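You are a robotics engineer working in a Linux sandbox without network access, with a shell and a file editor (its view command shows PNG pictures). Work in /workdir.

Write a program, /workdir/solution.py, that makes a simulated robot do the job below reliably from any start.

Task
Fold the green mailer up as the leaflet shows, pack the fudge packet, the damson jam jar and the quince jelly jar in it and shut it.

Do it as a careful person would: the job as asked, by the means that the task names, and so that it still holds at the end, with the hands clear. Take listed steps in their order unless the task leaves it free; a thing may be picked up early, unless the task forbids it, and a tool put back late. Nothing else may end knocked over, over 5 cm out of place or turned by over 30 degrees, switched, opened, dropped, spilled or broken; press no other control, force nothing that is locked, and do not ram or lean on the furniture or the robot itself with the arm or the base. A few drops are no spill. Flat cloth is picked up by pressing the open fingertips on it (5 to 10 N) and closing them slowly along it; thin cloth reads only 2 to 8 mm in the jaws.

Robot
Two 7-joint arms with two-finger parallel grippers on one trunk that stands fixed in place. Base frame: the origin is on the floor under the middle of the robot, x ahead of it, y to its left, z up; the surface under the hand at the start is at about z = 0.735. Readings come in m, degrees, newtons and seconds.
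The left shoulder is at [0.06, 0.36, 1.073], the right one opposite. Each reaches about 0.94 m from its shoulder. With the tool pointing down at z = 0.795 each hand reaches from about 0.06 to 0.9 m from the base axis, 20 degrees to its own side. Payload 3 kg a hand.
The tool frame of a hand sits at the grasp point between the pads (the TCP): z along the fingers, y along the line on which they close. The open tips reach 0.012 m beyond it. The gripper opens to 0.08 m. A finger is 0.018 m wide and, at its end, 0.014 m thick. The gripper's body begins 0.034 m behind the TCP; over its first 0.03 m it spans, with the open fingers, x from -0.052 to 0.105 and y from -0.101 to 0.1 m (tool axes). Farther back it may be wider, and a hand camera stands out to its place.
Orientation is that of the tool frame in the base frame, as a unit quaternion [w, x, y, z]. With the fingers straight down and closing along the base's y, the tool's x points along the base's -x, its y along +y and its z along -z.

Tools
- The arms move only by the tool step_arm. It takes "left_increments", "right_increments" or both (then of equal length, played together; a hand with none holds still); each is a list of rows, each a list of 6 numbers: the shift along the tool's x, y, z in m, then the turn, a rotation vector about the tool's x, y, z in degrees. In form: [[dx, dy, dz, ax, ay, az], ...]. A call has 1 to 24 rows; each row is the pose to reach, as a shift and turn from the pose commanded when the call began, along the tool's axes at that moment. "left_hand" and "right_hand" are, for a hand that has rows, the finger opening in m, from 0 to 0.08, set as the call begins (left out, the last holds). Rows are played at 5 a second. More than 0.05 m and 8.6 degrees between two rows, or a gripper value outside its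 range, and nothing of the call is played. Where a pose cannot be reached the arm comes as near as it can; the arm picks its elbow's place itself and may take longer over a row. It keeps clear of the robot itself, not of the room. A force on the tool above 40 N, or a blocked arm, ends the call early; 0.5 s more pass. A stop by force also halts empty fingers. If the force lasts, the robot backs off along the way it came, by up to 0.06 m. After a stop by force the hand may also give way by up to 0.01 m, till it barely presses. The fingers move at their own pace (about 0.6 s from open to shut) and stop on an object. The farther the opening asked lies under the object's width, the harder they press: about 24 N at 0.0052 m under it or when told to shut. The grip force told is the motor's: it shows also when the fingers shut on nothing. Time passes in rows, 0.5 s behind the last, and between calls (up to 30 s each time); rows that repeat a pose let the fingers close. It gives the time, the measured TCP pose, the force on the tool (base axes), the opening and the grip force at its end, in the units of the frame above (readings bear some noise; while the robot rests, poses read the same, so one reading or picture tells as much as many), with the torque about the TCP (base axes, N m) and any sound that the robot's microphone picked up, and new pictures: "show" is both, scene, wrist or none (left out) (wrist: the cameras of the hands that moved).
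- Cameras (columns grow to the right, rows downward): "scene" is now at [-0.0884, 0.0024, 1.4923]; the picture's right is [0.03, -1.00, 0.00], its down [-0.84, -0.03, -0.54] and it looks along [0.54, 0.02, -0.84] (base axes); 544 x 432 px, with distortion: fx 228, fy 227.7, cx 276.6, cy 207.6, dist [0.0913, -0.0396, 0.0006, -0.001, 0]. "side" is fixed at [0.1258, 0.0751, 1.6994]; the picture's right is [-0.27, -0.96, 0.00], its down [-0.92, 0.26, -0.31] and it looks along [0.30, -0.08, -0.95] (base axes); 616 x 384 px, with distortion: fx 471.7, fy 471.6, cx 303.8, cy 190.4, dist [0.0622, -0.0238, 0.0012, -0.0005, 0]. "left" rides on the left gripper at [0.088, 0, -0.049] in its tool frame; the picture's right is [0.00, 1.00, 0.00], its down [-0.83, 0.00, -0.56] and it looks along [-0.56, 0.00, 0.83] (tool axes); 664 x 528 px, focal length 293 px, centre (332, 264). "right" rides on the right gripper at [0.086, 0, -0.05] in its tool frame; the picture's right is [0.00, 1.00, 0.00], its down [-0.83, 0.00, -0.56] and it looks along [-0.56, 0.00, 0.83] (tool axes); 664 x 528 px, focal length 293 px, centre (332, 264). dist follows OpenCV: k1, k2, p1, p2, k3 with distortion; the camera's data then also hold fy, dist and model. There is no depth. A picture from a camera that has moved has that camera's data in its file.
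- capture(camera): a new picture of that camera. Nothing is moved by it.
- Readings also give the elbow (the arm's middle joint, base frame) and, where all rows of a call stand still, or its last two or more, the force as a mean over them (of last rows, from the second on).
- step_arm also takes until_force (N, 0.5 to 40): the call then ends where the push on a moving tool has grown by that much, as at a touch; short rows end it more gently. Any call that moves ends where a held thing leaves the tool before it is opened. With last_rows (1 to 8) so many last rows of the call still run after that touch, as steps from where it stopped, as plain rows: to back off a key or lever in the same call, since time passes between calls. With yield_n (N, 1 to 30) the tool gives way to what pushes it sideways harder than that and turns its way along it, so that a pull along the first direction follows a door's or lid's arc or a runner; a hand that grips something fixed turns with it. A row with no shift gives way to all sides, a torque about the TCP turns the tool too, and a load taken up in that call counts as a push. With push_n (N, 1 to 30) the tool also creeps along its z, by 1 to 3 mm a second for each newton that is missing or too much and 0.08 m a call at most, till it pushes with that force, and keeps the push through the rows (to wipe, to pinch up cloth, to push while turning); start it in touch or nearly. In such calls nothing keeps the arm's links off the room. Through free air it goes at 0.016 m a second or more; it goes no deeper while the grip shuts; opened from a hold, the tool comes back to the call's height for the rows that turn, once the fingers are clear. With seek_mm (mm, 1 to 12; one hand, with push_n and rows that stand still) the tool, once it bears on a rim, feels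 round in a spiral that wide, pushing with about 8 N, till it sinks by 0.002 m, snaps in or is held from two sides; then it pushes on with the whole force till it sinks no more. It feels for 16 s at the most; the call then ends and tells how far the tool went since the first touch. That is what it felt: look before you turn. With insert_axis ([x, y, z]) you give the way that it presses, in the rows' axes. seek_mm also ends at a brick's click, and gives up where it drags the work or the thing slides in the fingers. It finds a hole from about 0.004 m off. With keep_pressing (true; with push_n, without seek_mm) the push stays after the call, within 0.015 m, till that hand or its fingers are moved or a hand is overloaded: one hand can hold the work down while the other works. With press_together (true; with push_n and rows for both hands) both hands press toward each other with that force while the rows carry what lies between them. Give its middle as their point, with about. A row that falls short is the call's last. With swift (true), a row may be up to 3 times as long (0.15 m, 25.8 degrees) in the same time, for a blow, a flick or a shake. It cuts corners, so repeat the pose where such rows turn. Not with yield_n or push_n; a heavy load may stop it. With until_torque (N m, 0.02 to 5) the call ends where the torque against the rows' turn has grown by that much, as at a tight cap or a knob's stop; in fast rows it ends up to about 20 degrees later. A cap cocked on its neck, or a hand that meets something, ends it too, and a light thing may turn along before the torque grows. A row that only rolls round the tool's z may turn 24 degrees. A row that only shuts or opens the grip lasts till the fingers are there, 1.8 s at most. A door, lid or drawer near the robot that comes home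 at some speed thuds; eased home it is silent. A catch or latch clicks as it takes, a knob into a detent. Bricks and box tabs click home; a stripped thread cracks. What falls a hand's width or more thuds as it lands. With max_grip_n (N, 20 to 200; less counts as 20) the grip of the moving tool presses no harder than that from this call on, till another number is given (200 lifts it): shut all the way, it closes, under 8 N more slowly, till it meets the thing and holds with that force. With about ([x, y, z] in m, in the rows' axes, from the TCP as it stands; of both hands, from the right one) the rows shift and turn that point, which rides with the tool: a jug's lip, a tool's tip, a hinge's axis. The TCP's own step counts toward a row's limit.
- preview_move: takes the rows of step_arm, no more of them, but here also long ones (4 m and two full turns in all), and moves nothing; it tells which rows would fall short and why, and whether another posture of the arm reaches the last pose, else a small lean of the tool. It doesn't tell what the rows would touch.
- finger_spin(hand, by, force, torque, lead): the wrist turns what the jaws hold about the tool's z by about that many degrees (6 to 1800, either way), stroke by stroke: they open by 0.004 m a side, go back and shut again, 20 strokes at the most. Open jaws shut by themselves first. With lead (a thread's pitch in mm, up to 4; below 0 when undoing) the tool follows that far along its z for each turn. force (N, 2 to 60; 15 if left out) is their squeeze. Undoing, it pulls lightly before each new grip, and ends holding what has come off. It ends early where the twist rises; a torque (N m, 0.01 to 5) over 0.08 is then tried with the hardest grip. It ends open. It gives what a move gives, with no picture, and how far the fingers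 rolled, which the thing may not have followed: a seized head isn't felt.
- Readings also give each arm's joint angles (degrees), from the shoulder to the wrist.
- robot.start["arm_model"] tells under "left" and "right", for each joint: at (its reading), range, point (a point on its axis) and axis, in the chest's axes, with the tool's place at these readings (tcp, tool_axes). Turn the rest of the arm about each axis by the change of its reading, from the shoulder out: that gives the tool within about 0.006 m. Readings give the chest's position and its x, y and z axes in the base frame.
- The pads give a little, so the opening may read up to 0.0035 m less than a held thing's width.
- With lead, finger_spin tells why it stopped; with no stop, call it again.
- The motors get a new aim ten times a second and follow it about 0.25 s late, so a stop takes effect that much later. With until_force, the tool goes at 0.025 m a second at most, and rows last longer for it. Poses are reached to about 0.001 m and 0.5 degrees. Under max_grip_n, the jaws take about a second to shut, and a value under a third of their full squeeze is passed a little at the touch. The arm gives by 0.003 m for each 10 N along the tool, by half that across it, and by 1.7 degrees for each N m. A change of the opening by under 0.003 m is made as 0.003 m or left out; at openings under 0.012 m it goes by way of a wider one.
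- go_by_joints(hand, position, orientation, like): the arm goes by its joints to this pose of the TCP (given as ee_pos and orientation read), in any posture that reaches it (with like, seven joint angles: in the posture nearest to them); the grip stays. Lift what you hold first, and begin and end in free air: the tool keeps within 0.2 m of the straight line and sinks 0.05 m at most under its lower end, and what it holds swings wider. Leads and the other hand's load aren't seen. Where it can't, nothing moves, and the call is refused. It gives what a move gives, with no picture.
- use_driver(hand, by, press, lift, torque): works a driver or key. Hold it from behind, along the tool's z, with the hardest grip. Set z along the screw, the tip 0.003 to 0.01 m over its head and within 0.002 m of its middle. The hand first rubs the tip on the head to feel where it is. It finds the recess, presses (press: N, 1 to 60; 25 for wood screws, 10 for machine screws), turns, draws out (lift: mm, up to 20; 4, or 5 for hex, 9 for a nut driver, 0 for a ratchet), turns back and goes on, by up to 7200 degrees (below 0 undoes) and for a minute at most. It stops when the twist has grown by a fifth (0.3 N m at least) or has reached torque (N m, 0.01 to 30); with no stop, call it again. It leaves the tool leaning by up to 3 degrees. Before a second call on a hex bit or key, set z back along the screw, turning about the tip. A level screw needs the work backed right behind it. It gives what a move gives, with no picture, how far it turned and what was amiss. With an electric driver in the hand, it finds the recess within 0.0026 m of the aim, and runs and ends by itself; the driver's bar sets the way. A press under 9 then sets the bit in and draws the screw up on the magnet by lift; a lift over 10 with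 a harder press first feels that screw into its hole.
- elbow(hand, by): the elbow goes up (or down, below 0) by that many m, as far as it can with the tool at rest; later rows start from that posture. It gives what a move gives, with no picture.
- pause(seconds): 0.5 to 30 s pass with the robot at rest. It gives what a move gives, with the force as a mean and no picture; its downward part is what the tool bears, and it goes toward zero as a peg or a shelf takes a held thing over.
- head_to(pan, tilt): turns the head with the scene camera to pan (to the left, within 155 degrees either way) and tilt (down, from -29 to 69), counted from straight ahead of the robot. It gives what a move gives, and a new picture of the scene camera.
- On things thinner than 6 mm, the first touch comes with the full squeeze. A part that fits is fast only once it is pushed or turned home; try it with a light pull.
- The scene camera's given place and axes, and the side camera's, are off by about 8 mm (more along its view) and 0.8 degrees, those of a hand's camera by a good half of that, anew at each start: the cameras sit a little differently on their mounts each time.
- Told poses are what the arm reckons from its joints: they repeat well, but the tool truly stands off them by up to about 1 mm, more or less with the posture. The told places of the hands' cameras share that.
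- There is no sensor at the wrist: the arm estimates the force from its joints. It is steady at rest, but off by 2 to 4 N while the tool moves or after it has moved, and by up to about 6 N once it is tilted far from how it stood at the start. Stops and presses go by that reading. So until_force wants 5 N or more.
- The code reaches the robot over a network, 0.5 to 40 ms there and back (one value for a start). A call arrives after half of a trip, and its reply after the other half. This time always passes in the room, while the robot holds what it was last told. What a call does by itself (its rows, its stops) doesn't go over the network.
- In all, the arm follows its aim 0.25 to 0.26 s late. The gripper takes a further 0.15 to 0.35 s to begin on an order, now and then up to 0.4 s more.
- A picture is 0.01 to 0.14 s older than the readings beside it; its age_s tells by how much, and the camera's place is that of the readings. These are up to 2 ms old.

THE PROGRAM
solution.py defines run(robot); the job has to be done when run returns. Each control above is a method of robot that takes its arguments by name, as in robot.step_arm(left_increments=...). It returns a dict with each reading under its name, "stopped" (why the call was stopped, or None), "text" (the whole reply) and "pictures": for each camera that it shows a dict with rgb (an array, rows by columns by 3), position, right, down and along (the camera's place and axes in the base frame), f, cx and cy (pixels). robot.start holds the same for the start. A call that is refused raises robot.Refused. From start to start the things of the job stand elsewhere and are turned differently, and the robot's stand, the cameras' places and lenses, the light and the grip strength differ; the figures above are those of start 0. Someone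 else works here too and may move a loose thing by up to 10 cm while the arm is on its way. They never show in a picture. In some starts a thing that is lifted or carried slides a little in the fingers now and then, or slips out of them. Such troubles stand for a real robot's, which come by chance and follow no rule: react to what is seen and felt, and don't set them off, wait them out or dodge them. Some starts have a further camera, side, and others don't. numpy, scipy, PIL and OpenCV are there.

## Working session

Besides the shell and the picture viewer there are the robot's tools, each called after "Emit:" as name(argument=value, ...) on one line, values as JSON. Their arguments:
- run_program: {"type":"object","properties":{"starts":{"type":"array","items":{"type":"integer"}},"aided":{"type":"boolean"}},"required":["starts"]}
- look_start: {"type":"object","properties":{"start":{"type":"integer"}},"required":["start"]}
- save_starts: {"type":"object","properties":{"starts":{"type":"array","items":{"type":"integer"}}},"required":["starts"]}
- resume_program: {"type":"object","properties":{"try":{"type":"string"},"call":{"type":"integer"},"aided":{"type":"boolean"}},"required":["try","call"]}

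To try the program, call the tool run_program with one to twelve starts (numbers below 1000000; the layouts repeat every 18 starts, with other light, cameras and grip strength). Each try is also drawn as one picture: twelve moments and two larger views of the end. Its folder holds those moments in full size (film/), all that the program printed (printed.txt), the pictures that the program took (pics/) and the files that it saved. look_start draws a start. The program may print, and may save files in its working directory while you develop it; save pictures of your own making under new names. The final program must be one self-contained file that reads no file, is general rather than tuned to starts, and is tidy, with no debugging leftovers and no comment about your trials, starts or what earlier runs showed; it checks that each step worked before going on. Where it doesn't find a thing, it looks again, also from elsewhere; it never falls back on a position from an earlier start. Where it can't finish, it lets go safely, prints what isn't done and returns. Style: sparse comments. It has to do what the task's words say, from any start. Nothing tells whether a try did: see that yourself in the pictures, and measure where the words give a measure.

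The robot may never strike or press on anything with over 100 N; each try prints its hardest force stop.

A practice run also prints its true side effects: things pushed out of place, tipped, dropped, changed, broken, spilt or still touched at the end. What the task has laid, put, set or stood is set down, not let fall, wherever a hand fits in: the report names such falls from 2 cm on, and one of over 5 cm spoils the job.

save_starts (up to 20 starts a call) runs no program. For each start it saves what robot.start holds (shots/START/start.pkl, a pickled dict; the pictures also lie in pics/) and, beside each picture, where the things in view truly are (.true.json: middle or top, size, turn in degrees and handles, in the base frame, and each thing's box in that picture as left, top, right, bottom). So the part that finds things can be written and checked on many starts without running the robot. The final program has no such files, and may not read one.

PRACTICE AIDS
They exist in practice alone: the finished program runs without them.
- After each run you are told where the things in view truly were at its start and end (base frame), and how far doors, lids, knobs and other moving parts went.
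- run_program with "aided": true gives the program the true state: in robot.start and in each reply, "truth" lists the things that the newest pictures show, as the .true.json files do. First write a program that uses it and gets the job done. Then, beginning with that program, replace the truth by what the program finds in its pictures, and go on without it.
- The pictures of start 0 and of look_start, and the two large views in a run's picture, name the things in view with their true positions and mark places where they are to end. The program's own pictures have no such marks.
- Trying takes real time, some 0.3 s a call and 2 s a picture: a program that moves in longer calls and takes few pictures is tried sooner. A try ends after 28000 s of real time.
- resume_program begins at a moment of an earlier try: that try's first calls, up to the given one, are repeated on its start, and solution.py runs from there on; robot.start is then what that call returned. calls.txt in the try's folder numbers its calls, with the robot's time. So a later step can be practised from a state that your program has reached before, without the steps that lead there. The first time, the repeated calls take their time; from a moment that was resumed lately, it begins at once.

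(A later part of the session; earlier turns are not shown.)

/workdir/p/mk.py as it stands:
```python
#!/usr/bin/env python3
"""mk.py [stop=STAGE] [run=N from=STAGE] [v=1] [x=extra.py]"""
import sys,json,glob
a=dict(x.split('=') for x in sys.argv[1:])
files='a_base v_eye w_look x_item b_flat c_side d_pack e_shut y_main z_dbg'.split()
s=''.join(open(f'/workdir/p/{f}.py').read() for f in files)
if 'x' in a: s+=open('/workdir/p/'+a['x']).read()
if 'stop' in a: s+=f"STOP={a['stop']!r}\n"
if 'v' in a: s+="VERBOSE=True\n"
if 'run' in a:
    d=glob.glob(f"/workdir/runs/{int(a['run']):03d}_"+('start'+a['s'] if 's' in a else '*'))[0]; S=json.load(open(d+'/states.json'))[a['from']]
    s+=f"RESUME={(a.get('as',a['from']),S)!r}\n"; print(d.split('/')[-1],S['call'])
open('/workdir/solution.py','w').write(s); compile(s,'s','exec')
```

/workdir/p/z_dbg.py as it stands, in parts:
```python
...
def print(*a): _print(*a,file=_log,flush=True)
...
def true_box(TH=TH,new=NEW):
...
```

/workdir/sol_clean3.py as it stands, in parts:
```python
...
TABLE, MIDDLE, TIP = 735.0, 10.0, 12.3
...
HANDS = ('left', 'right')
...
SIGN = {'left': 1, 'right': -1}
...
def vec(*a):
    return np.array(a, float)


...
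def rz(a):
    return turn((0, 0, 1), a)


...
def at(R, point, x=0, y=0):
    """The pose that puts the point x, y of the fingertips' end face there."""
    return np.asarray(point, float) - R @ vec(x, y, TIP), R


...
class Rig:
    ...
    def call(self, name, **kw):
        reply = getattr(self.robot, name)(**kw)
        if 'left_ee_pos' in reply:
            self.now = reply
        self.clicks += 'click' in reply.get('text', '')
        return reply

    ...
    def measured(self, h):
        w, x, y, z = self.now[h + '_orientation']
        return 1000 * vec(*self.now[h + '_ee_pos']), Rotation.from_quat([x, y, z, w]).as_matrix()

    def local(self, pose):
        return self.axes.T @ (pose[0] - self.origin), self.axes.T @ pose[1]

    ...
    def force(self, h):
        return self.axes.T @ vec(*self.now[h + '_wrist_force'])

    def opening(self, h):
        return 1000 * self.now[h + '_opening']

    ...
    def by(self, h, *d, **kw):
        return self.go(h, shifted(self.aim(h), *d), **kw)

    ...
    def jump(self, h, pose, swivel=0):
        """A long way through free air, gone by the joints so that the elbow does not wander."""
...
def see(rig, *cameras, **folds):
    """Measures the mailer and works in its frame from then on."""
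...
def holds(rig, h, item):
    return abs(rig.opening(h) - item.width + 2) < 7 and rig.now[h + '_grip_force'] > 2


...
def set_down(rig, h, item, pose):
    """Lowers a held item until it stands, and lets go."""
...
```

View /tmp/o.png

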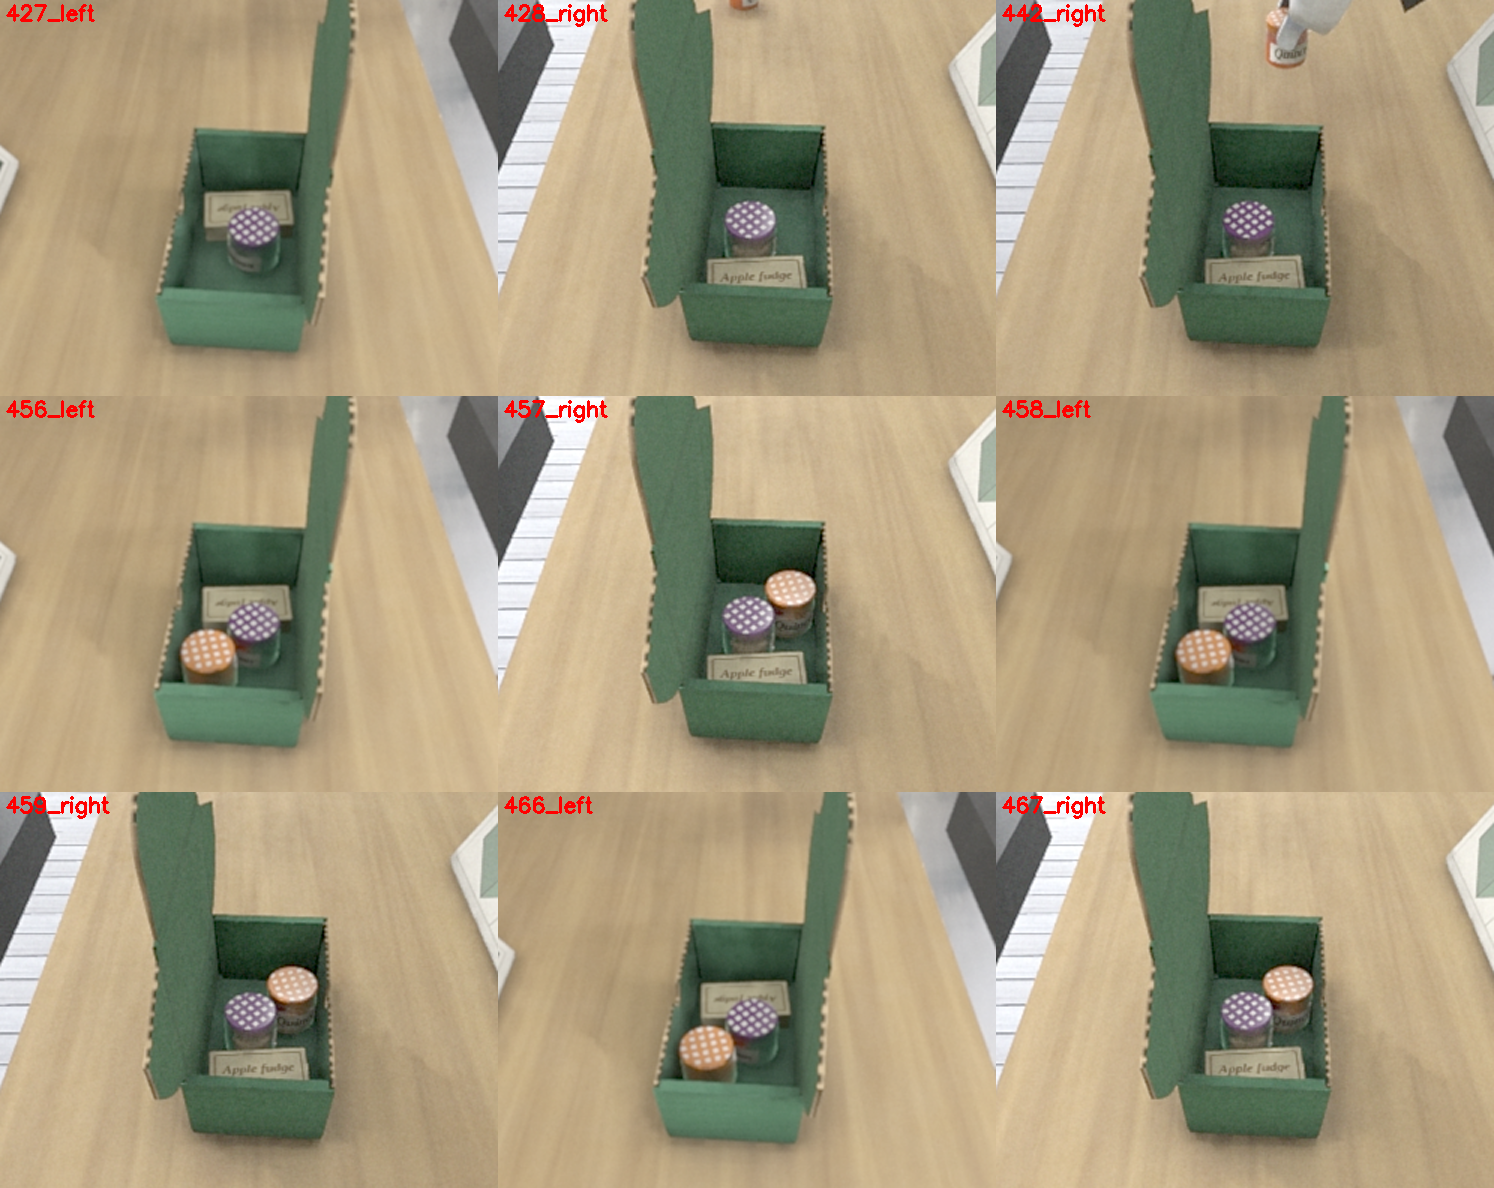

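```bash
cd /workdir/p; cat z_dbg.py; cat v_eye.py | head -150
```

```text
import json, time as _time, traceback
TRUE={'base':'green mailer','front':'front wall','back':'back wall','lid':'lid','flap':'tuck flap'}
for n,w in(('L','left'),('R','right')):
    for k,v in(('fear','front ear'),('bear','back ear'),('out','outer wall'),('top','wall top'),('in','inner wall'),('wing','lid wing')): TRUE[k+n]=w+' '+v
MID={'base':(0,0),'front':(0,-80),'back':(0,80.6),'lid':(0,159.4)}
for n,s in(('L',-1),('R',1)):
    for k,v in(('fear',(108.8,-79)),('bear',(108.8,79)),('out',(122.4,0)),('top',(157.3,0)),('in',(191.3,0)),('wing',(102.5,159.1))): MID[k+n]=(s*v[0],v[1])
TH,NEW,COUNT,LOG,STATES={},{},[0],{},{}
_call=Rig.call; _print=print; _log=open('log.txt','w'); ROOM=[999,0]
def print(*a): _print(*a,file=_log,flush=True)
def _counted(self,name,**kw):
    COUNT[0]+=1; r=_call(self,name,**kw)
    ROOM[:]=min(ROOM,[round(min(999,self.room('right',vec(*self.now['right_joint angles']))-(self.wall<-900)*0)),COUNT[0]])
    if name=='capture':
        LOG[COUNT[0]]=r.get('truth') or []
        for x in LOG[COUNT[0]]: k=x['name'].replace('green mailer ',''); TH[k]=NEW[k]=x
    else: NEW.clear()
    return r
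Rig.call=_counted
def extra(t): return ' | '.join(l for l in t.split('\n') if l and not l.startswith(('time','left_','right_','chest','head','left joints','right joints','stops so','truth')))
def trace(rig,reply):
    if 'as was asked' in (reply['stopped'] or ''): return
    print('  MSG',COUNT[0],extra(reply['text'])[:200]); say(rig,'  ',*HANDS)
def say(rig,tag,*hs):
    for h in hs: print(f"{tag} {h[0]} p={rig.pose(h)[0].round().astype(int)} F={rig.force(h).round().astype(int)} o={rig.opening(h):.0f} q={np.round(rig.now[h+'_joint angles']).astype(int)}".replace('  ',' '))
def true_box(TH=TH,new=NEW):
    folds={k:TH[v]['now'] for k,v in TRUE.items() if 'now' in TH.get(v,{})}
    def fresh(k): return k=='base' or (TRUE[k] in new and fresh(HINGES[k][0]))
    ks=[k for k in MID if TRUE[k] in new and fresh(k)]
    m=TH.get('green mailer')
    if m is None: return None,folds
    if len(ks)<2: return (m['centre'][0]*1000,m['centre'][1]*1000,m['yaw']),folds
    P=np.array([on(k,folds,*MID[k])[:2] for k in ks]); Q=np.array([new[TRUE[k]]['centre'][:2] for k in ks])*1000
    a=(P-P.mean(0))@[1,1j]; b=(Q-Q.mean(0))@[1,1j]; yaw=np.degrees(np.angle((b*a.conj()).sum()))
    pose=(*(Q.mean(0)-rz(yaw)[:2,:2]@P.mean(0)),yaw)
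    for w,e in(('back','bear'),('front','fear')):
        for k in(e+'L',e+'R'):
            if TRUE[w] not in new and TRUE[k] in new:
                c=rz(-yaw)@(vec(*new[TRUE[k]]['centre'])*1000-vec(*pose[:2],735))
                folds[w]=min(np.arange(0,120,.5),key=lambda a:np.linalg.norm(on(k,{**folds,w:a},*MID[k])-c)); TH[TRUE[w]]={'now':folds[w]}
    return pose,folds
def error(rig,tag,item=None):
    if not TH:
        t=rig.box if item is None else item
        return print(COUNT[0],tag,t.name[:6],' '.join(f'{k}={v:.0f}' for k,v in t.items() if abs(v)>4 and k!='z'))
    if item is not None:
        x=TH.get(item.name)
        if x: print(COUNT[0],tag,item.name[:6],f"at {item['x']:.0f},{item['y']:.0f} err {item['x']-1000*x['centre'][0]:.1f},{item['y']-1000*x['centre'][1]:.1f}",f"{wrap(item['yaw']-x['yaw'],180):.1f}"*(item.period>10),f"tilt{x['tilt']}"*(x['tilt']>0))
        return
    pose,folds=true_box(); b=rig.box; d=rz(-pose[2])@vec(b['x']-pose[0],b['y']-pose[1],0)
    print(COUNT[0],tag,f"at {pose[0]:.0f},{pose[1]:.0f},{pose[2]:.0f} err {d[0]:.1f},{d[1]:.1f},{wrap(b['yaw']-pose[2]):.1f}",' '.join(f"{k}={v:.0f}{'?'*(TRUE[k] not in NEW)}"+f"({b[k]-v:+.0f})"*int(abs(b[k]-v)>3) for k,v in folds.items() if abs(v)>4 or abs(b[k]-v)>4),f"t{TH['green mailer']['tilt']}"*(TH['green mailer']['tilt']>0))
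def look(rig,tag,*cams,only=None):
    if not TH: return
    for c in cams or ('scene',): rig.call('capture',camera=c)
    pose,folds=true_box(); m=TH['green mailer']
    d=rig.axes.T@(vec(*pose[:2],735)-rig.origin)
    print(COUNT[0],tag,' '.join(f"{k}={v:.0f}{'?'*(TRUE[k] not in NEW)}" for k,v in folds.items() if abs(v)>2.5 and (only is None or k in only.split())),f"|{d[0]:.0f},{d[1]:.0f},{wrap(pose[2]-np.degrees(np.arctan2(rig.axes[1,0],rig.axes[0,0]))):.1f}",f"t{m['tilt']}"*(m['tilt']>0))
def gf(rig,h): return f"g={rig.now[h+'_grip_force']:.1f}"+' CLICK'*('click' in rig.heard)
VERBOSE=False; ONLY='back lid flap wingL wingR'
def st(rig,s,t):
    A=WORKER[s]; e=END[s]
    F=rig.force(A).round(); M=(rig.axes.T@rig.now[A+'_moment']).round(2); g=gf(rig,A); tail=f"{g} op{rig.opening(A):.1f} {rig.pose(A)[0].round()} {F} {M}"
    if not TH or not VERBOSE: return print(COUNT[0],t,tail)
    for c in CAMERAS: rig.call('capture',camera=c)
    pose,f=true_box(); f={**dict.fromkeys(TRUE,np.nan),**f}; o=f['out'+e]; t2=o+f['top'+e]; i=t2+f['in'+e]
    d=rig.axes.T@(vec(*pose[:2],735)-rig.origin)
    q=lambda k:'?'*(TRUE[k] not in NEW)
    print(COUNT[0],t,f"f{f['front']:.0f}{q('front')} b{f['back']:.0f}{q('back')} l{f['lid']:.0f} o{o:.1f}{q('out'+e)} t{f['top'+e]:.1f}{q('top'+e)} tab{q('in'+e)}={90.83+63.02*cs(o)+6.78*cs(t2)+63.9*cs(i):.2f},{1.5+63.02*sn(o)+6.78*sn(t2)+63.9*sn(i):.1f}",tail,f"box{d[0]:.0f},{d[1]:.0f},{wrap(pose[2]-np.degrees(np.arctan2(rig.axes[1,0],rig.axes[0,0]))):.1f}",'T%s'%TH['green mailer']['tilt'])
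def mark(rig,name):
    STATES[name]=dict(call=COUNT[0],mounts={k:v.tolist() for k,v in rig.mounts.items()},things=[{k:float(v) for k,v in t.items()} for t in (rig.box,*rig.items)],
        origin=rig.origin.tolist(),axes=rig.axes.tolist(),site=list(map(float,rig.site)),folds=dict(rig.folds),more={k:float(v) for k,v in vars(rig).items() if isinstance(v,(float,int))},aided=bool(TH))
    print('@',COUNT[0],name,f"t={rig.now['time']:.0f}",'room',ROOM); ROOM[0]=999
def restore(rig,S):
    COUNT[0]=S['call']; rig.origin,rig.axes,rig.site=np.array(S['origin']),np.array(S['axes']),np.array(S['site']); vars(rig).update(S['more']); rig.where=vec(*rig.origin[:2],np.degrees(np.arctan2(rig.axes[1,0],rig.axes[0,0])),0); rig.folds=S.get('folds',dict(front=62,back=56))
    for k,v in S['mounts'].items(): rig.mounts[k][:]=v
    for t,v in zip((rig.box,*rig.items),S['things']): t.update(v)
    for x in rig.robot.start.get('truth') or (): TH[x['name'].replace('green mailer ','')]=x
RESUME=STOP=None
STAGES=[f for _,fs in STEPS for f in fs]
def run(robot):
    rig=Rig(robot); names=[f.__name__ for f in STAGES]; first=0
    if RESUME: restore(rig,RESUME[1]); first=names.index(RESUME[0])
    try:
        for f in STAGES[first:]:
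            if f.__name__==STOP: break
            mark(rig,f.__name__); f(rig)
        else: print('DONE'); _print('DONE')
        mark(rig,STOP or 'end')
    except Exception as e:
        for p in print,_print: p('FAILED',COUNT[0],repr(e),[f'{x.name}:{x.lineno}' for x in traceback.extract_tb(e.__traceback__)][1:])
    json.dump(STATES,open('states.json','w')); json.dump(LOG,open('truth.json','w'))


def ramp(a, low, high):
    return np.clip((a - low) / (high - low), 0, 1)


class Picture:
    """A camera's picture, with its colours taken relative to the wooden table."""

    def __init__(self, data, mount):
        self.eye, self.mount = 1000 * vec(*data['position']), mount
        self.axes = np.array([data['right'], data['down'], data['along']], float)
        self.focal, self.centre = vec(data['f'], data.get('fy', data['f'])), vec(data['cx'], data['cy'])
        self.barrel = data.get('dist', (0, 0))[:2]
        r, g, b = cv2.split(np.log(cv2.GaussianBlur(np.float32(data['rgb']), (0, 0), .8) + 4))
        wood = (r - g > .03) & (r - g < .36) & (g - b > .15)
        green, blue, light = (c - (np.median(c[wood]) if wood.any() else 0) for c in (g - r, b - g, g))
        card = ramp(green, .05, .55)
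        other = 1 - ramp(green, .3, .42)
        self.maps = {'card': card * ramp(blue, .6, .4),
                     'green': ramp(green, .42, .56) * ramp(blue, .6, .4),
                     'wood': ramp(abs(green), .16, .08) * ramp(blue, .22, .12),
                     'damson': ramp(blue, .3, .6) * ramp(green, .2, .1),
                     'quince': ramp(green, -.1, -.24) * ramp(blue, .3, .15),
                     'fudge': ramp(green + blue, .03, .23) * ramp(blue, .34, .24) * ramp(light, .05, .25) * other,
                     'jar': ramp(np.hypot(green / .32, blue / .4), .15, .9) * other,
                     'packet': ramp(green + blue, .02, .24) * other}
        for name in 'damson', 'quince', 'fudge', 'jar', 'packet':
            self.maps[name] = cv2.morphologyEx(self.maps[name], cv2.MORPH_CLOSE, np.ones((3, 3)))

    def project(self, points):
        """Pixels and depths of points in the base frame."""
        tilt = Rotation.from_rotvec(self.mount[3:], degrees=True).as_matrix()
        p = ((points - self.eye) @ self.axes.T - self.mount[:3]) @ tilt
        xy = p[..., :2] / np.maximum(p[..., 2:], 1)
        r = np.minimum((xy ** 2).sum(-1, keepdims=True), 2.5)
        return self.centre + self.focal * xy * (1 + r * (self.barrel[0] + r * self.barrel[1])), p[..., 2]

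    def read(self, name, pixels):
        return sample(self.maps[name], pixels)


def sample(image, pixels):
    return map_coordinates(image, np.moveaxis(pixels[..., ::-1], -1, 0), order=1)


def oblong(x0, x1, y0, y1):
    return (x0, y0), (x1, y0), (x1, y1), (x0, y1)


def prism(outline, low, high):
    return np.array([(x, y, z) for z in (low, high) for x, y in outline], float)


EAR = (87.4, 51), (132.5, 51), (132.5, 94), (105, 110), (87.4, 110)
OUTLINES = {'base': oblong(-90.8, 90.8, -49, 49), 'front': oblong(-87.4, 87.4, -112, -49),
            'back': oblong(-87.4, 87.4, 49, 112), 'lid': oblong(-79.6, 79.6, 112, 206.6),
            'flap': [(s * x, y) for s in (-1, 1) for x, y in ((74.5, 206.6), (74.5, 245), (69, 258), (56, 263))]}
for _end, _s in (('L', -1), ('R', 1)):
    for _name, _outline in (
            ('fear', [(x, -y) for x, y in EAR]), ('bear', EAR), ('out', oblong(90.8, 153.8, -50, 50)),
            ('top', oblong(153.8, 160.6, -49, 49)), ('in', ((160.6, -45), (221.9, -42.5), (221.9, 42.5), (160.6, 45))),
            ('wing', ((79.6, 115), (96, 117), (112, 126), (126, 141), (133, 157), (133, 181), (79.6, 199)))):
        OUTLINES[_name + _end] = [(_s * x, y) for x, y in _outline]


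class Thing(dict):
    """A place, a heading and fold angles, with the convex solids that they arrange."""

    def __init__(self, name, colour, edge, solid=None, period=360):
        super().__init__(dict.fromkeys(('x', 'y', 'yaw', 'tipped', *HINGES), 0.0), z=TABLE)
        self.name, self.colour, self.edge, self.solid, self.period = name, colour, edge, solid, period
        self.width = 0 if solid is None else np.ptp(solid[:, 1])
        self.loose = dict(x=20, y=20, yaw=20) if period > 10 else dict(x=20, y=20)

    def place(self):
        return vec(self['x'], self['y'], self['z'])

    def parts(self):
        if self.solid is not None:
            return [self.solid]
        Q, shift = tipping(self['back'] * self['tipped'])
        return [(prism(OUTLINES[k], -1.5, 1.5) @ R.T + t) @ Q.T + shift for k in OUTLINES for R, t in [panel(k, self)]]

    def solids(self):
        return [p @ rz(self['yaw']).T + self.place() for p in self.parts()]

    def spots(self):
        """Points that should show the thing's colour and, round an item, points that should not."""
        inside = np.vstack([(p[len(p) // 2:] - p[len(p) // 2:].mean(0)) * k + p[len(p) // 2:].mean(0)
                            for p in self.parts() for k in ((.7,) if self.solid is None else (.2, .5, .8))])
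        if self.solid is None:
            return inside, np.full(len(inside), 1 / len(inside))
        around = prism(circle(62, 12), 0, 0)[:12]
        return np.vstack([inside, around]), np.r_[np.full(len(inside), 1 / len(inside)), np.full(12, -1 / 12)]


def circle(radius, n):
    return [(radius * cs(a), radius * sn(a)) for a in np.arange(n) * 360 / n]


def search(pictures, thing, xs, ys, yaws):
    """Puts the thing where its colour is on a grid of places, and tells how well that agrees (1 at best)."""
    spots, weights = thing.spots()
    grid = np.stack(np.meshgrid(xs, ys, thing['z']), -1).reshape(-1, 1, 3)
    best = -1
    for yaw in yaws:
        points = grid + spots @ rz(yaw).T
        seen, known = 0, .3
        for picture in pictures:
            pixels = picture.project(points)[0]
            own = picture.read(thing.colour, pixels)
            seen, known = seen + own, known + np.maximum(own, picture.read('wood', pixels))
        score = seen / np.maximum(known, 1) @ weights
        if score.max() > best:
            best = score.max()
            thing['x'], thing['y'], _ = grid[score.argmax(), 0]
            thing['yaw'] = yaw
    return best


def outline(picture, thing):
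    """Points on the expected silhouette, as blends of the solids' corners, and their outward normals."""
    solids = thing.solids()
    pixels, depth = picture.project(np.vstack(solids))
    mask, blends, normals, first = np.zeros(picture.maps['wood'].shape, np.uint8), [], [], 0
    for solid in solids:
        own, first = np.arange(first, first + len(solid)), first + len(solid)
        if depth[own].min() < 25:
            continue
        n = len(solid) // 2
        face = own[n:] if (picture.eye - solid[0]) @ (solid[n] - solid[0]) > 0 else own[:n]
        # Cut edges of card and shaded sides of the packet look like wood, so only the face turned to the camera counts.
        if thing.solid is None:
            own = face
        hull = own[cv2.convexHull(np.float32(pixels[own]), returnPoints=False)[:, 0]]
        cv2.fillConvexPoly(mask, np.int32(pixels[hull] * 8), 1, shift=3)
        for i, j in zip(hull, np.roll(hull, -1)):
            if thing.period > 1 and not (i in face and j in face):
                continue
            along = pixels[j] - pixels[i]
            n = min(int(np.hypot(*along) / 5 + .6), 60)
            blends += [(i, j, (k + .5) / n) for k in range(n)]
            normals += [vec(along[1], -along[0]) / (np.hypot(*along) + 1e-9)] * n
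    blends, normals = np.reshape(blends, (-1, 3)), np.reshape(normals, (-1, 2))
    mix = np.zeros((len(blends), first))
    for ends, share in (blends[:, 0], 1 - blends[:, 2]), (blends[:, 1], blends[:, 2]):
        mix[np.arange(len(mix)), ends.astype(int)] = share
    free = sample(np.float32(1 - mask), picture.project(mix @ np.vstack(solids))[0] + 2.5 * normals) > .9
    return mix[free], normals[free]
```

```bash
cd /workdir/p; cat > xh.py <<'E'
exec_=None
def items_in(rig):
    pose,folds=true_box()
    print('   items',' '.join(f"{it.name[:3]}{(rz(-pose[2])@(vec(*x['centre'])*1000-vec(*pose[:2],735))).round(1)}t{x['tilt']}"+'?'*(it.name not in NEW) for it in rig.items for x in [TH.get(it.name)] if x))
_look=look
def look(rig,tag,*cams,only=None):
    _look(rig,tag,*cams,only=only)
    if TH and tag in('L60','eased','in'): items_in(rig)
def held(rig,h,item,tag):
    for c in (h,'scene',HANDS[h=='left']): rig.call('capture',camera=c)
    x=TH.get(item.name); p,R=rig.measured(h); w=vec(*x['centre'])*1000
    print(COUNT[0],' held',item.name[:3],tag,'tool',(R.T@(w-p)).round(1),'box',rig.local((w,R))[0].round(1),'t',x['tilt'],'?'*(item.name not in NEW),'tip',(rig.pose(h)[0]+rig.pose(h)[1][:,2]*TIP).round(1),f'o{rig.opening(h):.1f}',rig.force(h).round(), 'F')
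def lower_in(rig, h, item, R, height, down, end):
    def go(x, y, z, step, **kw):
        ok=rig.go(h, at(R, (x, y, z)), step=step, swing=6, strict=False, **kw) and holds(rig, h, item)
        held(rig,h,item,f'go{z:.0f} {ok}'); return ok
    held(rig,h,item,'taken')
    side = 230 * SIGN[h]
    if not (rig.by(h, 0, 0, 35, step=8, strict=False) and go(side, -15, height + 47, 16)):
        return False
    see(rig, HANDS[h == 'left'], 'scene')
    if not go(side, -15, height + 90, 12):
        return False
    try:
        rig.jump(h, at(R, (down[0], down[1] - 10, height + 90)), 25)
    except Trouble:
        return False
    held(rig,h,item,'jumped')
    return go(*down[:2], height + 68, 10) and go(*down, 7, until_force=12) and set_down(rig, h, item, end)
E
./mk.py x=xh.py
```

```text
(no output)
```

Emit:
run_program(starts=[86,60,94,95,96,97,98,99,100,101,102,103], aided=true)

```text
start 86: the program ran to its end; ended at 945 s after 578 calls; force stops 0; side effects: none; picture: runs/173_start86/film.png
truly, at the start (base frame, m): green mailer middle [0.446, 0.063, 0.736], turned 109.0 degrees; fudge packet middle [0.436, -0.173, 0.744], turned 37.0 degrees; green mailer inside top [0.443, 0.061, 0.738], turned 109.0 degrees; damson jam jar middle [0.301, 0.231, 0.755], turned 134.0 degrees; quince jelly jar middle [0.355, 0.364, 0.755], turned 63.0 degrees; green mailer left wall top middle [0.498, -0.086, 0.736], turned to -0.0 degrees (shut 90.0, open 0.0); green mailer left outer wall middle [0.487, -0.053, 0.736], turned to -0.0 degrees (shut 90.0, open 0.0); green mailer left inner wall middle [0.509, -0.118, 0.736], turned to -0.0 degrees (shut 90.0, open 0.0); green mailer left back ear middle [0.408, -0.066, 0.736], turned to 0.0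 degrees (shut 90.0, open 0.0); green mailer left front ear middle [0.557, -0.014, 0.736], turned to -0.0 degrees (shut 90.0, open 0.0); green mailer left lid wing middle [0.33, -0.086, 0.736], turned to 0.0 degrees (shut 90.0, open 0.0); green mailer back wall middle [0.37, 0.036, 0.736], turned to -0.0 degrees (shut 90.0, open 0.0); green mailer front wall middle [0.522, 0.089, 0.736], turned to 0.0 degrees (shut 90.0, open 0.0); green mailer lid middle [0.296, 0.01, 0.736], turned to -0.0 degrees (shut 90.0, open 0.0); green mailer right inner wall middle [0.384, 0.243, 0.736], turned to -0.0 degrees (shut 90.0, open 0.0); green mailer right front ear middle [0.485, 0.191, 0.736], turned to -0.0 degrees (shut 90.0, open 0.0)
truly, at the end (base frame, m): green mailer middle [0.462, 0.016, 0.736], turned 86.0 degrees; fudge packet middle [0.457, -0.027, 0.747], turned -2.0 degrees; green mailer inside top [0.458, 0.017, 0.738], turned 86.0 degrees; damson jam jar middle [0.445, 0.016, 0.758], turned 127.0 degrees; quince jelly jar middle [0.479, 0.044, 0.758], turned 21.0 degrees; green mailer right wall top middle [0.469, 0.104, 0.799], turned to 90.7 degrees (shut 90.0, open 0.0); green mailer left wall top middle [0.455, -0.071, 0.8], turned to 89.3 degrees (shut 90.0, open 0.0); green mailer right outer wall middle [0.469, 0.107, 0.768], turned to 89.6 degrees (shut 90.0, open 0.0); green mailer right lid wing middle [0.466, 0.095, 0.774], turned to 93.0 degrees (shut 90.0, open 0.0); green mailer right back ear middle [0.442, 0.106, 0.766], turned to 89.4 degrees (shut 90.0, open 0.0); green mailer right inner wall middle [0.468, 0.1, 0.769], turned to 88.7 degrees (shut 90.0, open 0.0); green mailer right front ear middle [0.496, 0.102, 0.767], turned to 89.5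 degrees (shut 90.0, open 0.0); green mailer left outer wall middle [0.455, -0.074, 0.768], turned to 89.6 degrees (shut 90.0, open 0.0); green mailer left front ear middle [0.483, -0.073, 0.767], turned to 89.4 degrees (shut 90.0, open 0.0); green mailer left inner wall middle [0.456, -0.067, 0.769], turned to 90.0 degrees (shut 90.0, open 0.0); green mailer left lid wing middle [0.454, -0.062, 0.774], turned to 91.6 degrees (shut 90.0, open 0.0)
truly, parts that move: green mailer left wall top turns from 90 (shut) to 0 (open) degrees: -0 at the start, -0.2 to 89.7 on the way, 89.3 at the end; green mailer left outer wall turns from 90 (shut) to 0 (open) degrees: -0 at the start, -0.3 to 113.1 on the way, 89.6 at the end; green mailer left inner wall turns from 90 (shut) to 0 (open) degrees: -0 at the start, -0 to 118.7 on the way, 90 at the end; green mailer left back ear turns from 90 (shut) to 0 (open) degrees: 0 at the start, 0 to 134.7 on the way, 89.4 at the end; green mailer left front ear turns from 90 (shut) to 0 (open) degrees: -0 at the start, -0 to 156.5 on the way, 89.4 at the end; green mailer left lid wing turns from 90 (shut) to 0 (open) degrees: 0 at the start, -0.2 to 155.9 on the way, 91.6 at the end; green mailer back wall turns from 90 (shut) to 0 (open) degrees: -0 at the start, -0 to 115.6 on the way, 91.2 at the end; green mailer front wall turns from 90 (shut) to 0 (open) degrees: 0 at the start, -13.9 to 105.6 on the way, 89.2 at the end
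DONE

start 60: the program ran to its end; ended at 950 s after 577 calls; force stops 0; side effects: none; picture: runs/173_start60/film.png
truly, at the start (base frame, m): green mailer middle [0.438, 0.028, 0.736], turned -96.0 degrees; fudge packet middle [0.539, -0.376, 0.744], turned 52.0 degrees; green mailer inside top [0.442, 0.027, 0.738], turned -96.0 degrees; damson jam jar middle [0.504, 0.373, 0.755], turned 26.0 degrees; quince jelly jar middle [0.562, 0.22, 0.755], turned -138.0 degrees; green mailer right lid wing middle [0.587, -0.09, 0.736], turned to 0.0 degrees (shut 90.0, open 0.0); green mailer right back ear middle [0.506, -0.088, 0.736], turned to 0.0 degrees (shut 90.0, open 0.0); green mailer right wall top middle [0.423, -0.129, 0.736], turned to -0.0 degrees (shut 90.0, open 0.0); green mailer left inner wall middle [0.457, 0.218, 0.736], turned to -0.0 degrees (shut 90.0, open 0.0); green mailer right outer wall middle [0.426, -0.094, 0.736], turned to -0.0 degrees (shut 90.0, open 0.0); green mailer right inner wall middle [0.42, -0.163, 0.736], turned to -0.0 degrees (shut 90.0, open 0.0); green mailer lid middle [0.597, 0.012, 0.736], turned to -0.0 degrees (shut 90.0, open 0.0); green mailer left wall top middle [0.453, 0.184, 0.736], turned to -0.0 degrees (shut 90.0, open 0.0); green mailer back wall middle [0.519, 0.02, 0.736], turned to -0.0 degrees (shut 90.0, open 0.0); green mailer tuck flap middle [0.672, 0.005, 0.736], turned to -0.0 degrees (shut 90.0, open 0.0); green mailer left outer wall middle [0.45, 0.15, 0.736], turned to -0.0 degrees (shut 90.0, open 0.0)
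truly, at the end (base frame, m): green mailer middle [0.462, 0.012, 0.736], turned 87.0 degrees; fudge packet middle [0.462, -0.03, 0.747], turned -1.0 degrees; green mailer inside top [0.458, 0.012, 0.738], turned 87.0 degrees; damson jam jar middle [0.479, 0.044, 0.758], turned -13.0 degrees; quince jelly jar middle [0.445, 0.013, 0.758], turned -144.0 degrees; green mailer right wall top middle [0.467, 0.1, 0.799], turned to 90.5 degrees (shut 90.0, open 0.0); green mailer left wall top middle [0.458, -0.075, 0.8], turned to 89.1 degrees (shut 90.0, open 0.0); green mailer right outer wall middle [0.467, 0.103, 0.768], turned to 89.6 degrees (shut 90.0, open 0.0); green mailer left outer wall middle [0.458, -0.079, 0.768], turned to 89.6 degrees (shut 90.0, open 0.0); green mailer right inner wall middle [0.466, 0.096, 0.769], turned to 88.9 degrees (shut 90.0, open 0.0); green mailer right lid wing middle [0.464, 0.09, 0.774], turned to 93.8 degrees (shut 90.0, open 0.0); green mailer right back ear middle [0.44, 0.101, 0.766], turned to 89.4 degrees (shut 90.0, open 0.0); green mailer right front ear middle [0.495, 0.098, 0.767], turned to 89.4 degrees (shut 90.0, open 0.0); green mailer left front ear middle [0.486, -0.077, 0.767], turned to 89.4 degrees (shut 90.0, open 0.0); green mailer left lid wing middle [0.457, -0.067, 0.774], turned to 90.9 degrees (shut 90.0, open 0.0); green mailer left inner wall middle [0.458, -0.072, 0.769], turned to 90.2 degrees (shut 90.0, open 0.0)
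truly, parts that move: green mailer right lid wing turns from 90 (shut) to 0 (open) degrees: 0 at the start, 0 to 172 on the way, 93.8 at the end; green mailer right back ear turns from 90 (shut) to 0 (open) degrees: 0 at the start, 0 to 133.6 on the way, 89.4 at the end; green mailer right wall top turns from 90 (shut) to 0 (open) degrees: -0 at the start, -0 to 99.2 on the way, 90.5 at the end; green mailer left inner wall turns from 90 (shut) to 0 (open) degrees: -0 at the start, -0 to 118.3 on the way, 90.2 at the end; green mailer right outer wall turns from 90 (shut) to 0 (open) degrees: -0 at the start, -0.1 to 112.1 on the way, 89.6 at the end; green mailer right inner wall turns from 90 (shut) to 0 (open) degrees: -0 at the start, -0 to 111.3 on the way, 88.9 at the end; green mailer lid turns from 90 (shut) to 0 (open) degrees: -0 at the start, -1.8 to 91.5 on the way, 91.5 at the end; green mailer left wall top turns from 90 (shut) to 0 (open) degrees: -0 at the start, -0.2 to 89.7 on the way, 89.1 at the end
DONE

start 94: the program ran to its end; ended at 935 s after 569 calls; force stops 0; side effects: none; picture: runs/173_start94/film.png
truly, at the start (base frame, m): green mailer middle [0.458, 0.042, 0.736], turned 40.0 degrees; fudge packet middle [0.344, -0.242, 0.744], turned 117.0 degrees; green mailer inside top [0.455, 0.045, 0.738], turned 40.0 degrees; damson jam jar middle [0.414, 0.286, 0.755], turned -87.0 degrees; quince jelly jar middle [0.563, 0.284, 0.755], turned -8.0 degrees; green mailer right lid wing middle [0.435, 0.23, 0.736], turned to 0.0 degrees (shut 90.0, open 0.0); green mailer right back ear middle [0.491, 0.173, 0.736], turned to 0.0 degrees (shut 90.0, open 0.0); green mailer right inner wall middle [0.605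, 0.164, 0.736], turned to -0.0 degrees (shut 90.0, open 0.0); green mailer right wall top middle [0.579, 0.143, 0.736], turned to -0.0 degrees (shut 90.0, open 0.0); green mailer right outer wall middle [0.552, 0.12, 0.736], turned to -0.0 degrees (shut 90.0, open 0.0); green mailer front wall middle [0.509, -0.02, 0.736], turned to 0.0 degrees (shut 90.0, open 0.0); green mailer right front ear middle [0.592, 0.051, 0.736], turned to -0.0 degrees (shut 90.0, open 0.0); leaflet middle [0.863, 0.07, 0.868], turned -96.0 degrees; green mailer lid middle [0.356, 0.165, 0.736], turned to -0.0 degrees (shut 90.0, open 0.0); green mailer back wall middle [0.406, 0.104, 0.736], turned to -0.0 degrees (shut 90.0, open 0.0); green mailer tuck flap middle [0.308, 0.223, 0.736], turned to -0.0 degrees (shut 90.0, open 0.0)
truly, at the end (base frame, m): green mailer middle [0.466, 0.004, 0.736], turned 80.0 degrees; fudge packet middle [0.462, -0.037, 0.747], turned 175.0 degrees; green mailer inside top [0.462, 0.005, 0.738], turned 80.0 degrees; damson jam jar middle [0.479, 0.034, 0.758], turned -139.0 degrees; quince jelly jar middle [0.443, 0.007, 0.758], turned -19.0 degrees; green mailer left wall top middle [0.451, -0.082, 0.799], turned to 92.7 degrees (shut 90.0, open 0.0); green mailer right wall top middle [0.482, 0.09, 0.8], turned to 90.3 degrees (shut 90.0, open 0.0); green mailer left front ear middle [0.479, -0.087, 0.767], turned to 89.4 degrees (shut 90.0, open 0.0); green mailer left outer wall middle [0.451, -0.086, 0.768], turned to 89.6 degrees (shut 90.0, open 0.0); green mailer left lid wing middle [0.451, -0.073, 0.774], turned to 91.6 degrees (shut 90.0, open 0.0); green mailer left inner wall middle [0.452, -0.079, 0.769], turned to 86.6 degrees (shut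 90.0, open 0.0); green mailer right outer wall middle [0.482, 0.094, 0.768], turned to 89.6 degrees (shut 90.0, open 0.0); green mailer right back ear middle [0.455, 0.095, 0.766], turned to 89.4 degrees (shut 90.0, open 0.0); green mailer left back ear middle [0.425, -0.078, 0.766], turned to 89.4 degrees (shut 90.0, open 0.0); green mailer right inner wall middle [0.481, 0.087, 0.769], turned to 89.0 degrees (shut 90.0, open 0.0); green mailer right lid wing middle [0.478, 0.08, 0.774], turned to 95.4 degrees (shut 90.0, open 0.0)
truly, parts that move: green mailer right lid wing turns from 90 (shut) to 0 (open) degrees: 0 at the start, 0 to 172 on the way, 95.4 at the end; green mailer right back ear turns from 90 (shut) to 0 (open) degrees: 0 at the start, 0 to 133.9 on the way, 89.4 at the end; green mailer right inner wall turns from 90 (shut) to 0 (open) degrees: -0 at the start, -0 to 112.9 on the way, 89 at the end; green mailer right wall top turns from 90 (shut) to 0 (open) degrees: -0 at the start, -0.2 to 99.2 on the way, 90.3 at the end; green mailer right outer wall turns from 90 (shut) to 0 (open) degrees: -0 at the start, -0 to 112.9 on the way, 89.6 at the end; green mailer front wall turns from 90 (shut) to 0 (open) degrees: 0 at the start, -14 to 104.6 on the way, 89.2 at the end; green mailer right front ear turns from 90 (shut) to 0 (open) degrees: -0 at the start, -0 to 156.6 on the way, 89.4 at the end; green mailer lid turns from 90 (shut) to 0 (open) degrees: -0 at the start, -1.9 to 91.5 on the way, 91.5 at the end
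DONE

start 95: the program ran to its end; ended at 926 s after 572 calls; force stops 0; side effects: none; picture: runs/173_start95/film.png
truly, at the start (base frame, m): green mailer middle [0.445, 0.077, 0.736], turned 137.0 degrees; fudge packet middle [0.32, -0.264, 0.744], turned 107.0 degrees; green mailer inside top [0.443, 0.074, 0.738], turned 137.0 degrees; damson jam jar middle [0.309, 0.464, 0.755], turned 128.0 degrees; quince jelly jar middle [0.446, 0.378, 0.755], turned -121.0 degrees; green mailer back wall middle [0.39, 0.018, 0.736], turned to -0.0 degrees (shut 90.0, open 0.0); green mailer left back ear middle [0.471, -0.055, 0.736], turned to 0.0 degrees (shut 90.0, open 0.0); green mailer left lid wing middle [0.411, -0.109, 0.736], turned to 0.0 degrees (shut 90.0, open 0.0); green mailer lid middle [0.336, -0.039, 0.736], turned to -0.0 degrees (shut 90.0, open 0.0); green mailer left outer wall middle [0.535, -0.007, 0.736], turned to -0.0 degrees (shut 90.0, open 0.0); green mailer tuck flap middle [0.285, -0.094, 0.736], turned to -0.0 degrees (shut 90.0, open 0.0); green mailer left wall top middle [0.56, -0.031, 0.736], turned to -0.0 degrees (shut 90.0, open 0.0); green mailer right lid wing middle [0.262, 0.032, 0.736], turned to 0.0 degrees (shut 90.0, open 0.0); green mailer right back ear middle [0.312, 0.094, 0.736], turned to 0.0 degrees (shut 90.0, open 0.0); green mailer left inner wall middle [0.585, -0.054, 0.736], turned to -0.0 degrees (shut 90.0, open 0.0); green mailer left front ear middle [0.579, 0.06, 0.736], turned to -0.0 degrees (shut 90.0, open 0.0)
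truly, at the end (base frame, m): green mailer middle [0.466, 0.011, 0.736], turned 88.0 degrees; fudge packet middle [0.461, -0.03, 0.747], turned 179.0 degrees; green mailer inside top [0.462, 0.011, 0.738], turned 88.0 degrees; damson jam jar middle [0.478, 0.042, 0.758], turned 86.0 degrees; green mailer right wall top middle [0.47, 0.099, 0.799], turned to 90.6 degrees (shut 90.0, open 0.0); green mailer left wall top middle [0.463, -0.076, 0.8], turned to 89.5 degrees (shut 90.0, open 0.0); green mailer right outer wall middle [0.47, 0.102, 0.768], turned to 89.6 degrees (shut 90.0, open 0.0); green mailer left outer wall middle [0.462, -0.08, 0.768], turned to 89.6 degrees (shut 90.0, open 0.0); green mailer right inner wall middle [0.47, 0.095, 0.769], turned to 88.7 degrees (shut 90.0, open 0.0); green mailer right back ear middle [0.443, 0.1, 0.766], turned to 89.4 degrees (shut 90.0, open 0.0); green mailer right lid wing middle [0.468, 0.089, 0.774], turned to 95.0 degrees (shut 90.0, open 0.0); green mailer right front ear middle [0.498, 0.097, 0.767], turned to 89.8 degrees (shut 90.0, open 0.0); green mailer left front ear middle [0.49, -0.077, 0.767], turned to 89.4 degrees (shut 90.0, open 0.0); green mailer left lid wing middle [0.461, -0.068, 0.774], turned to 89.0 degrees (shut 90.0, open 0.0); green mailer left inner wall middle [0.463, -0.073, 0.769], turned to 89.9 degrees (shut 90.0, open 0.0); green mailer left back ear middle [0.436, -0.075, 0.766], turned to 89.4 degrees (shut 90.0, open 0.0)
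truly, parts that move: green mailer back wall turns from 90 (shut) to 0 (open) degrees: -0 at the start, -0 to 115.4 on the way, 91.2 at the end; green mailer left back ear turns from 90 (shut) to 0 (open) degrees: 0 at the start, 0 to 135.3 on the way, 89.4 at the end; green mailer left lid wing turns from 90 (shut) to 0 (open) degrees: 0 at the start, -0.4 to 152.2 on the way, 89 at the end; green mailer lid turns from 90 (shut) to 0 (open) degrees: -0 at the start, -1.7 to 91.5 on the way, 91.5 at the end; green mailer left outer wall turns from 90 (shut) to 0 (open) degrees: -0 at the start, -0 to 113.1 on the way, 89.6 at the end; green mailer tuck flap turns from 90 (shut) to 0 (open) degrees: -0 at the start, -0.5 to 114.7 on the way, 88.1 at the end; green mailer left wall top turns from 90 (shut) to 0 (open) degrees: -0 at the start, -0 to 89.6 on the way, 89.5 at the end; green mailer right lid wing turns from 90 (shut) to 0 (open) degrees: 0 at the start, 0 to 172 on the way, 95 at the end
DONE

start 96: the program ran to its end; ended at 951 s after 590 calls; force stops 0; side effects: none; picture: runs/173_start96/film.png
truly, at the start (base frame, m): green mailer middle [0.438, 0.028, 0.736], turned -96.0 degrees; fudge packet middle [0.539, -0.376, 0.744], turned 52.0 degrees; green mailer inside top [0.442, 0.028, 0.738], turned -96.0 degrees; damson jam jar middle [0.504, 0.373, 0.755], turned 26.0 degrees; quince jelly jar middle [0.562, 0.22, 0.755], turned -138.0 degrees; green mailer left inner wall middle [0.457, 0.218, 0.736], turned to -0.0 degrees (shut 90.0, open 0.0); green mailer left wall top middle [0.453, 0.185, 0.736], turned to -0.0 degrees (shut 90.0, open 0.0); green mailer left outer wall middle [0.45, 0.15, 0.736], turned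 to -0.0 degrees (shut 90.0, open 0.0); green mailer left back ear middle [0.527, 0.129, 0.736], turned to 0.0 degrees (shut 90.0, open 0.0); leaflet middle [0.855, -0.052, 0.868], turned -74.0 degrees; green mailer left lid wing middle [0.606, 0.115, 0.736], turned to 0.0 degrees (shut 90.0, open 0.0); green mailer right lid wing middle [0.587, -0.089, 0.736], turned to 0.0 degrees (shut 90.0, open 0.0); green mailer left front ear middle [0.37, 0.144, 0.736], turned to -0.0 degrees (shut 90.0, open 0.0); green mailer tuck flap middle [0.672, 0.005, 0.736], turned to -0.0 degrees (shut 90.0, open 0.0); green mailer right back ear middle [0.506, -0.088, 0.736], turned to 0.0 degrees (shut 90.0, open 0.0); green mailer lid middle [0.597, 0.013, 0.736], turned to -0.0 degrees (shut 90.0, open 0.0)
truly, at the end (base frame, m): green mailer middle [0.461, 0.011, 0.736], turned 86.0 degrees; fudge packet middle [0.461, -0.031, 0.747], turned 1.0 degrees; green mailer inside top [0.457, 0.012, 0.738], turned 86.0 degrees; damson jam jar middle [0.479, 0.041, 0.758], turned -9.0 degrees; quince jelly jar middle [0.444, 0.011, 0.758], turned -153.0 degrees; green mailer right wall top middle [0.467, 0.099, 0.8], turned to 90.3 degrees (shut 90.0, open 0.0); green mailer left wall top middle [0.455, -0.076, 0.8], turned to 89.2 degrees (shut 90.0, open 0.0); green mailer right outer wall middle [0.468, 0.102, 0.768], turned to 89.6 degrees (shut 90.0, open 0.0); green mailer left outer wall middle [0.455, -0.08, 0.768], turned to 89.6 degrees (shut 90.0, open 0.0); green mailer left front ear middle [0.483, -0.078, 0.767], turned to 89.4 degrees (shut 90.0, open 0.0); green mailer right back ear middle [0.441, 0.101, 0.766], turned to 89.4 degrees (shut 90.0, open 0.0); green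 mailer right inner wall middle [0.467, 0.095, 0.769], turned to 89.0 degrees (shut 90.0, open 0.0); green mailer right lid wing middle [0.465, 0.088, 0.774], turned to 95.7 degrees (shut 90.0, open 0.0); green mailer left lid wing middle [0.454, -0.068, 0.774], turned to 90.1 degrees (shut 90.0, open 0.0); green mailer left inner wall middle [0.455, -0.072, 0.769], turned to 90.2 degrees (shut 90.0, open 0.0); green mailer right front ear middle [0.495, 0.097, 0.767], turned to 89.9 degrees (shut 90.0, open 0.0)
truly, parts that move: green mailer left inner wall turns from 90 (shut) to 0 (open) degrees: -0 at the start, -0 to 117.4 on the way, 90.2 at the end; green mailer left wall top turns from 90 (shut) to 0 (open) degrees: -0 at the start, -0 to 89.5 on the way, 89.2 at the end; green mailer left outer wall turns from 90 (shut) to 0 (open) degrees: -0 at the start, -0.6 to 112.6 on the way, 89.6 at the end; green mailer left back ear turns from 90 (shut) to 0 (open) degrees: 0 at the start, 0 to 133.6 on the way, 89.4 at the end; green mailer left lid wing turns from 90 (shut) to 0 (open) degrees: 0 at the start, -0.6 to 153 on the way, 90.1 at the end; green mailer right lid wing turns from 90 (shut) to 0 (open) degrees: 0 at the start, 0 to 172 on the way, 95.7 at the end; green mailer left front ear turns from 90 (shut) to 0 (open) degrees: -0 at the start, -0 to 155.8 on the way, 89.4 at the end; green mailer tuck flap turns from 90 (shut) to 0 (open) degrees: -0 at the start, -0.3 to 115.9 on the way, 88.1 at the end
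DONE

start 97: the program ran to its end; ended at 935 s after 581 calls; force stops 0; side effects: none; picture: runs/173_start97/film.png
truly, at the start (base frame, m): green mailer middle [0.478, 0.078, 0.736], turned -85.0 degrees; fudge packet middle [0.514, -0.33, 0.744], turned -1.0 degrees; green mailer inside top [0.482, 0.078, 0.738], turned -85.0 degrees; damson jam jar middle [0.39, 0.253, 0.755], turned -52.0 degrees; quince jelly jar middle [0.541, 0.462, 0.755], turned -59.0 degrees; green mailer right inner wall middle [0.494, -0.113, 0.736], turned to -0.0 degrees (shut 90.0, open 0.0); green mailer left inner wall middle [0.463, 0.268, 0.736], turned to -0.0 degrees (shut 90.0, open 0.0); green mailer right wall top middle [0.491, -0.079, 0.736], turned to -0.0 degrees (shut 90.0, open 0.0); green mailer left wall top middle [0.466, 0.234, 0.736], turned to -0.0 degrees (shut 90.0, open 0.0); green mailer right back ear middle [0.566, -0.024, 0.736], turned to 0.0 degrees (shut 90.0, open 0.0); green mailer left outer wall middle [0.468, 0.2, 0.736], turned to -0.0 degrees (shut 90.0, open 0.0); green mailer right outer wall middle [0.488, -0.044, 0.736], turned to -0.0 degrees (shut 90.0, open 0.0); green mailer left front ear middle [0.391, 0.18, 0.736], turned to -0.0 degrees (shut 90.0, open 0.0); green mailer right lid wing middle [0.645, -0.012, 0.736], turned to 0.0 degrees (shut 90.0, open 0.0); green mailer left back ear middle [0.548, 0.192, 0.736], turned to 0.0 degrees (shut 90.0, open 0.0); green mailer right front ear middle [0.408, -0.037, 0.736], turned to -0.0 degrees (shut 90.0, open 0.0)
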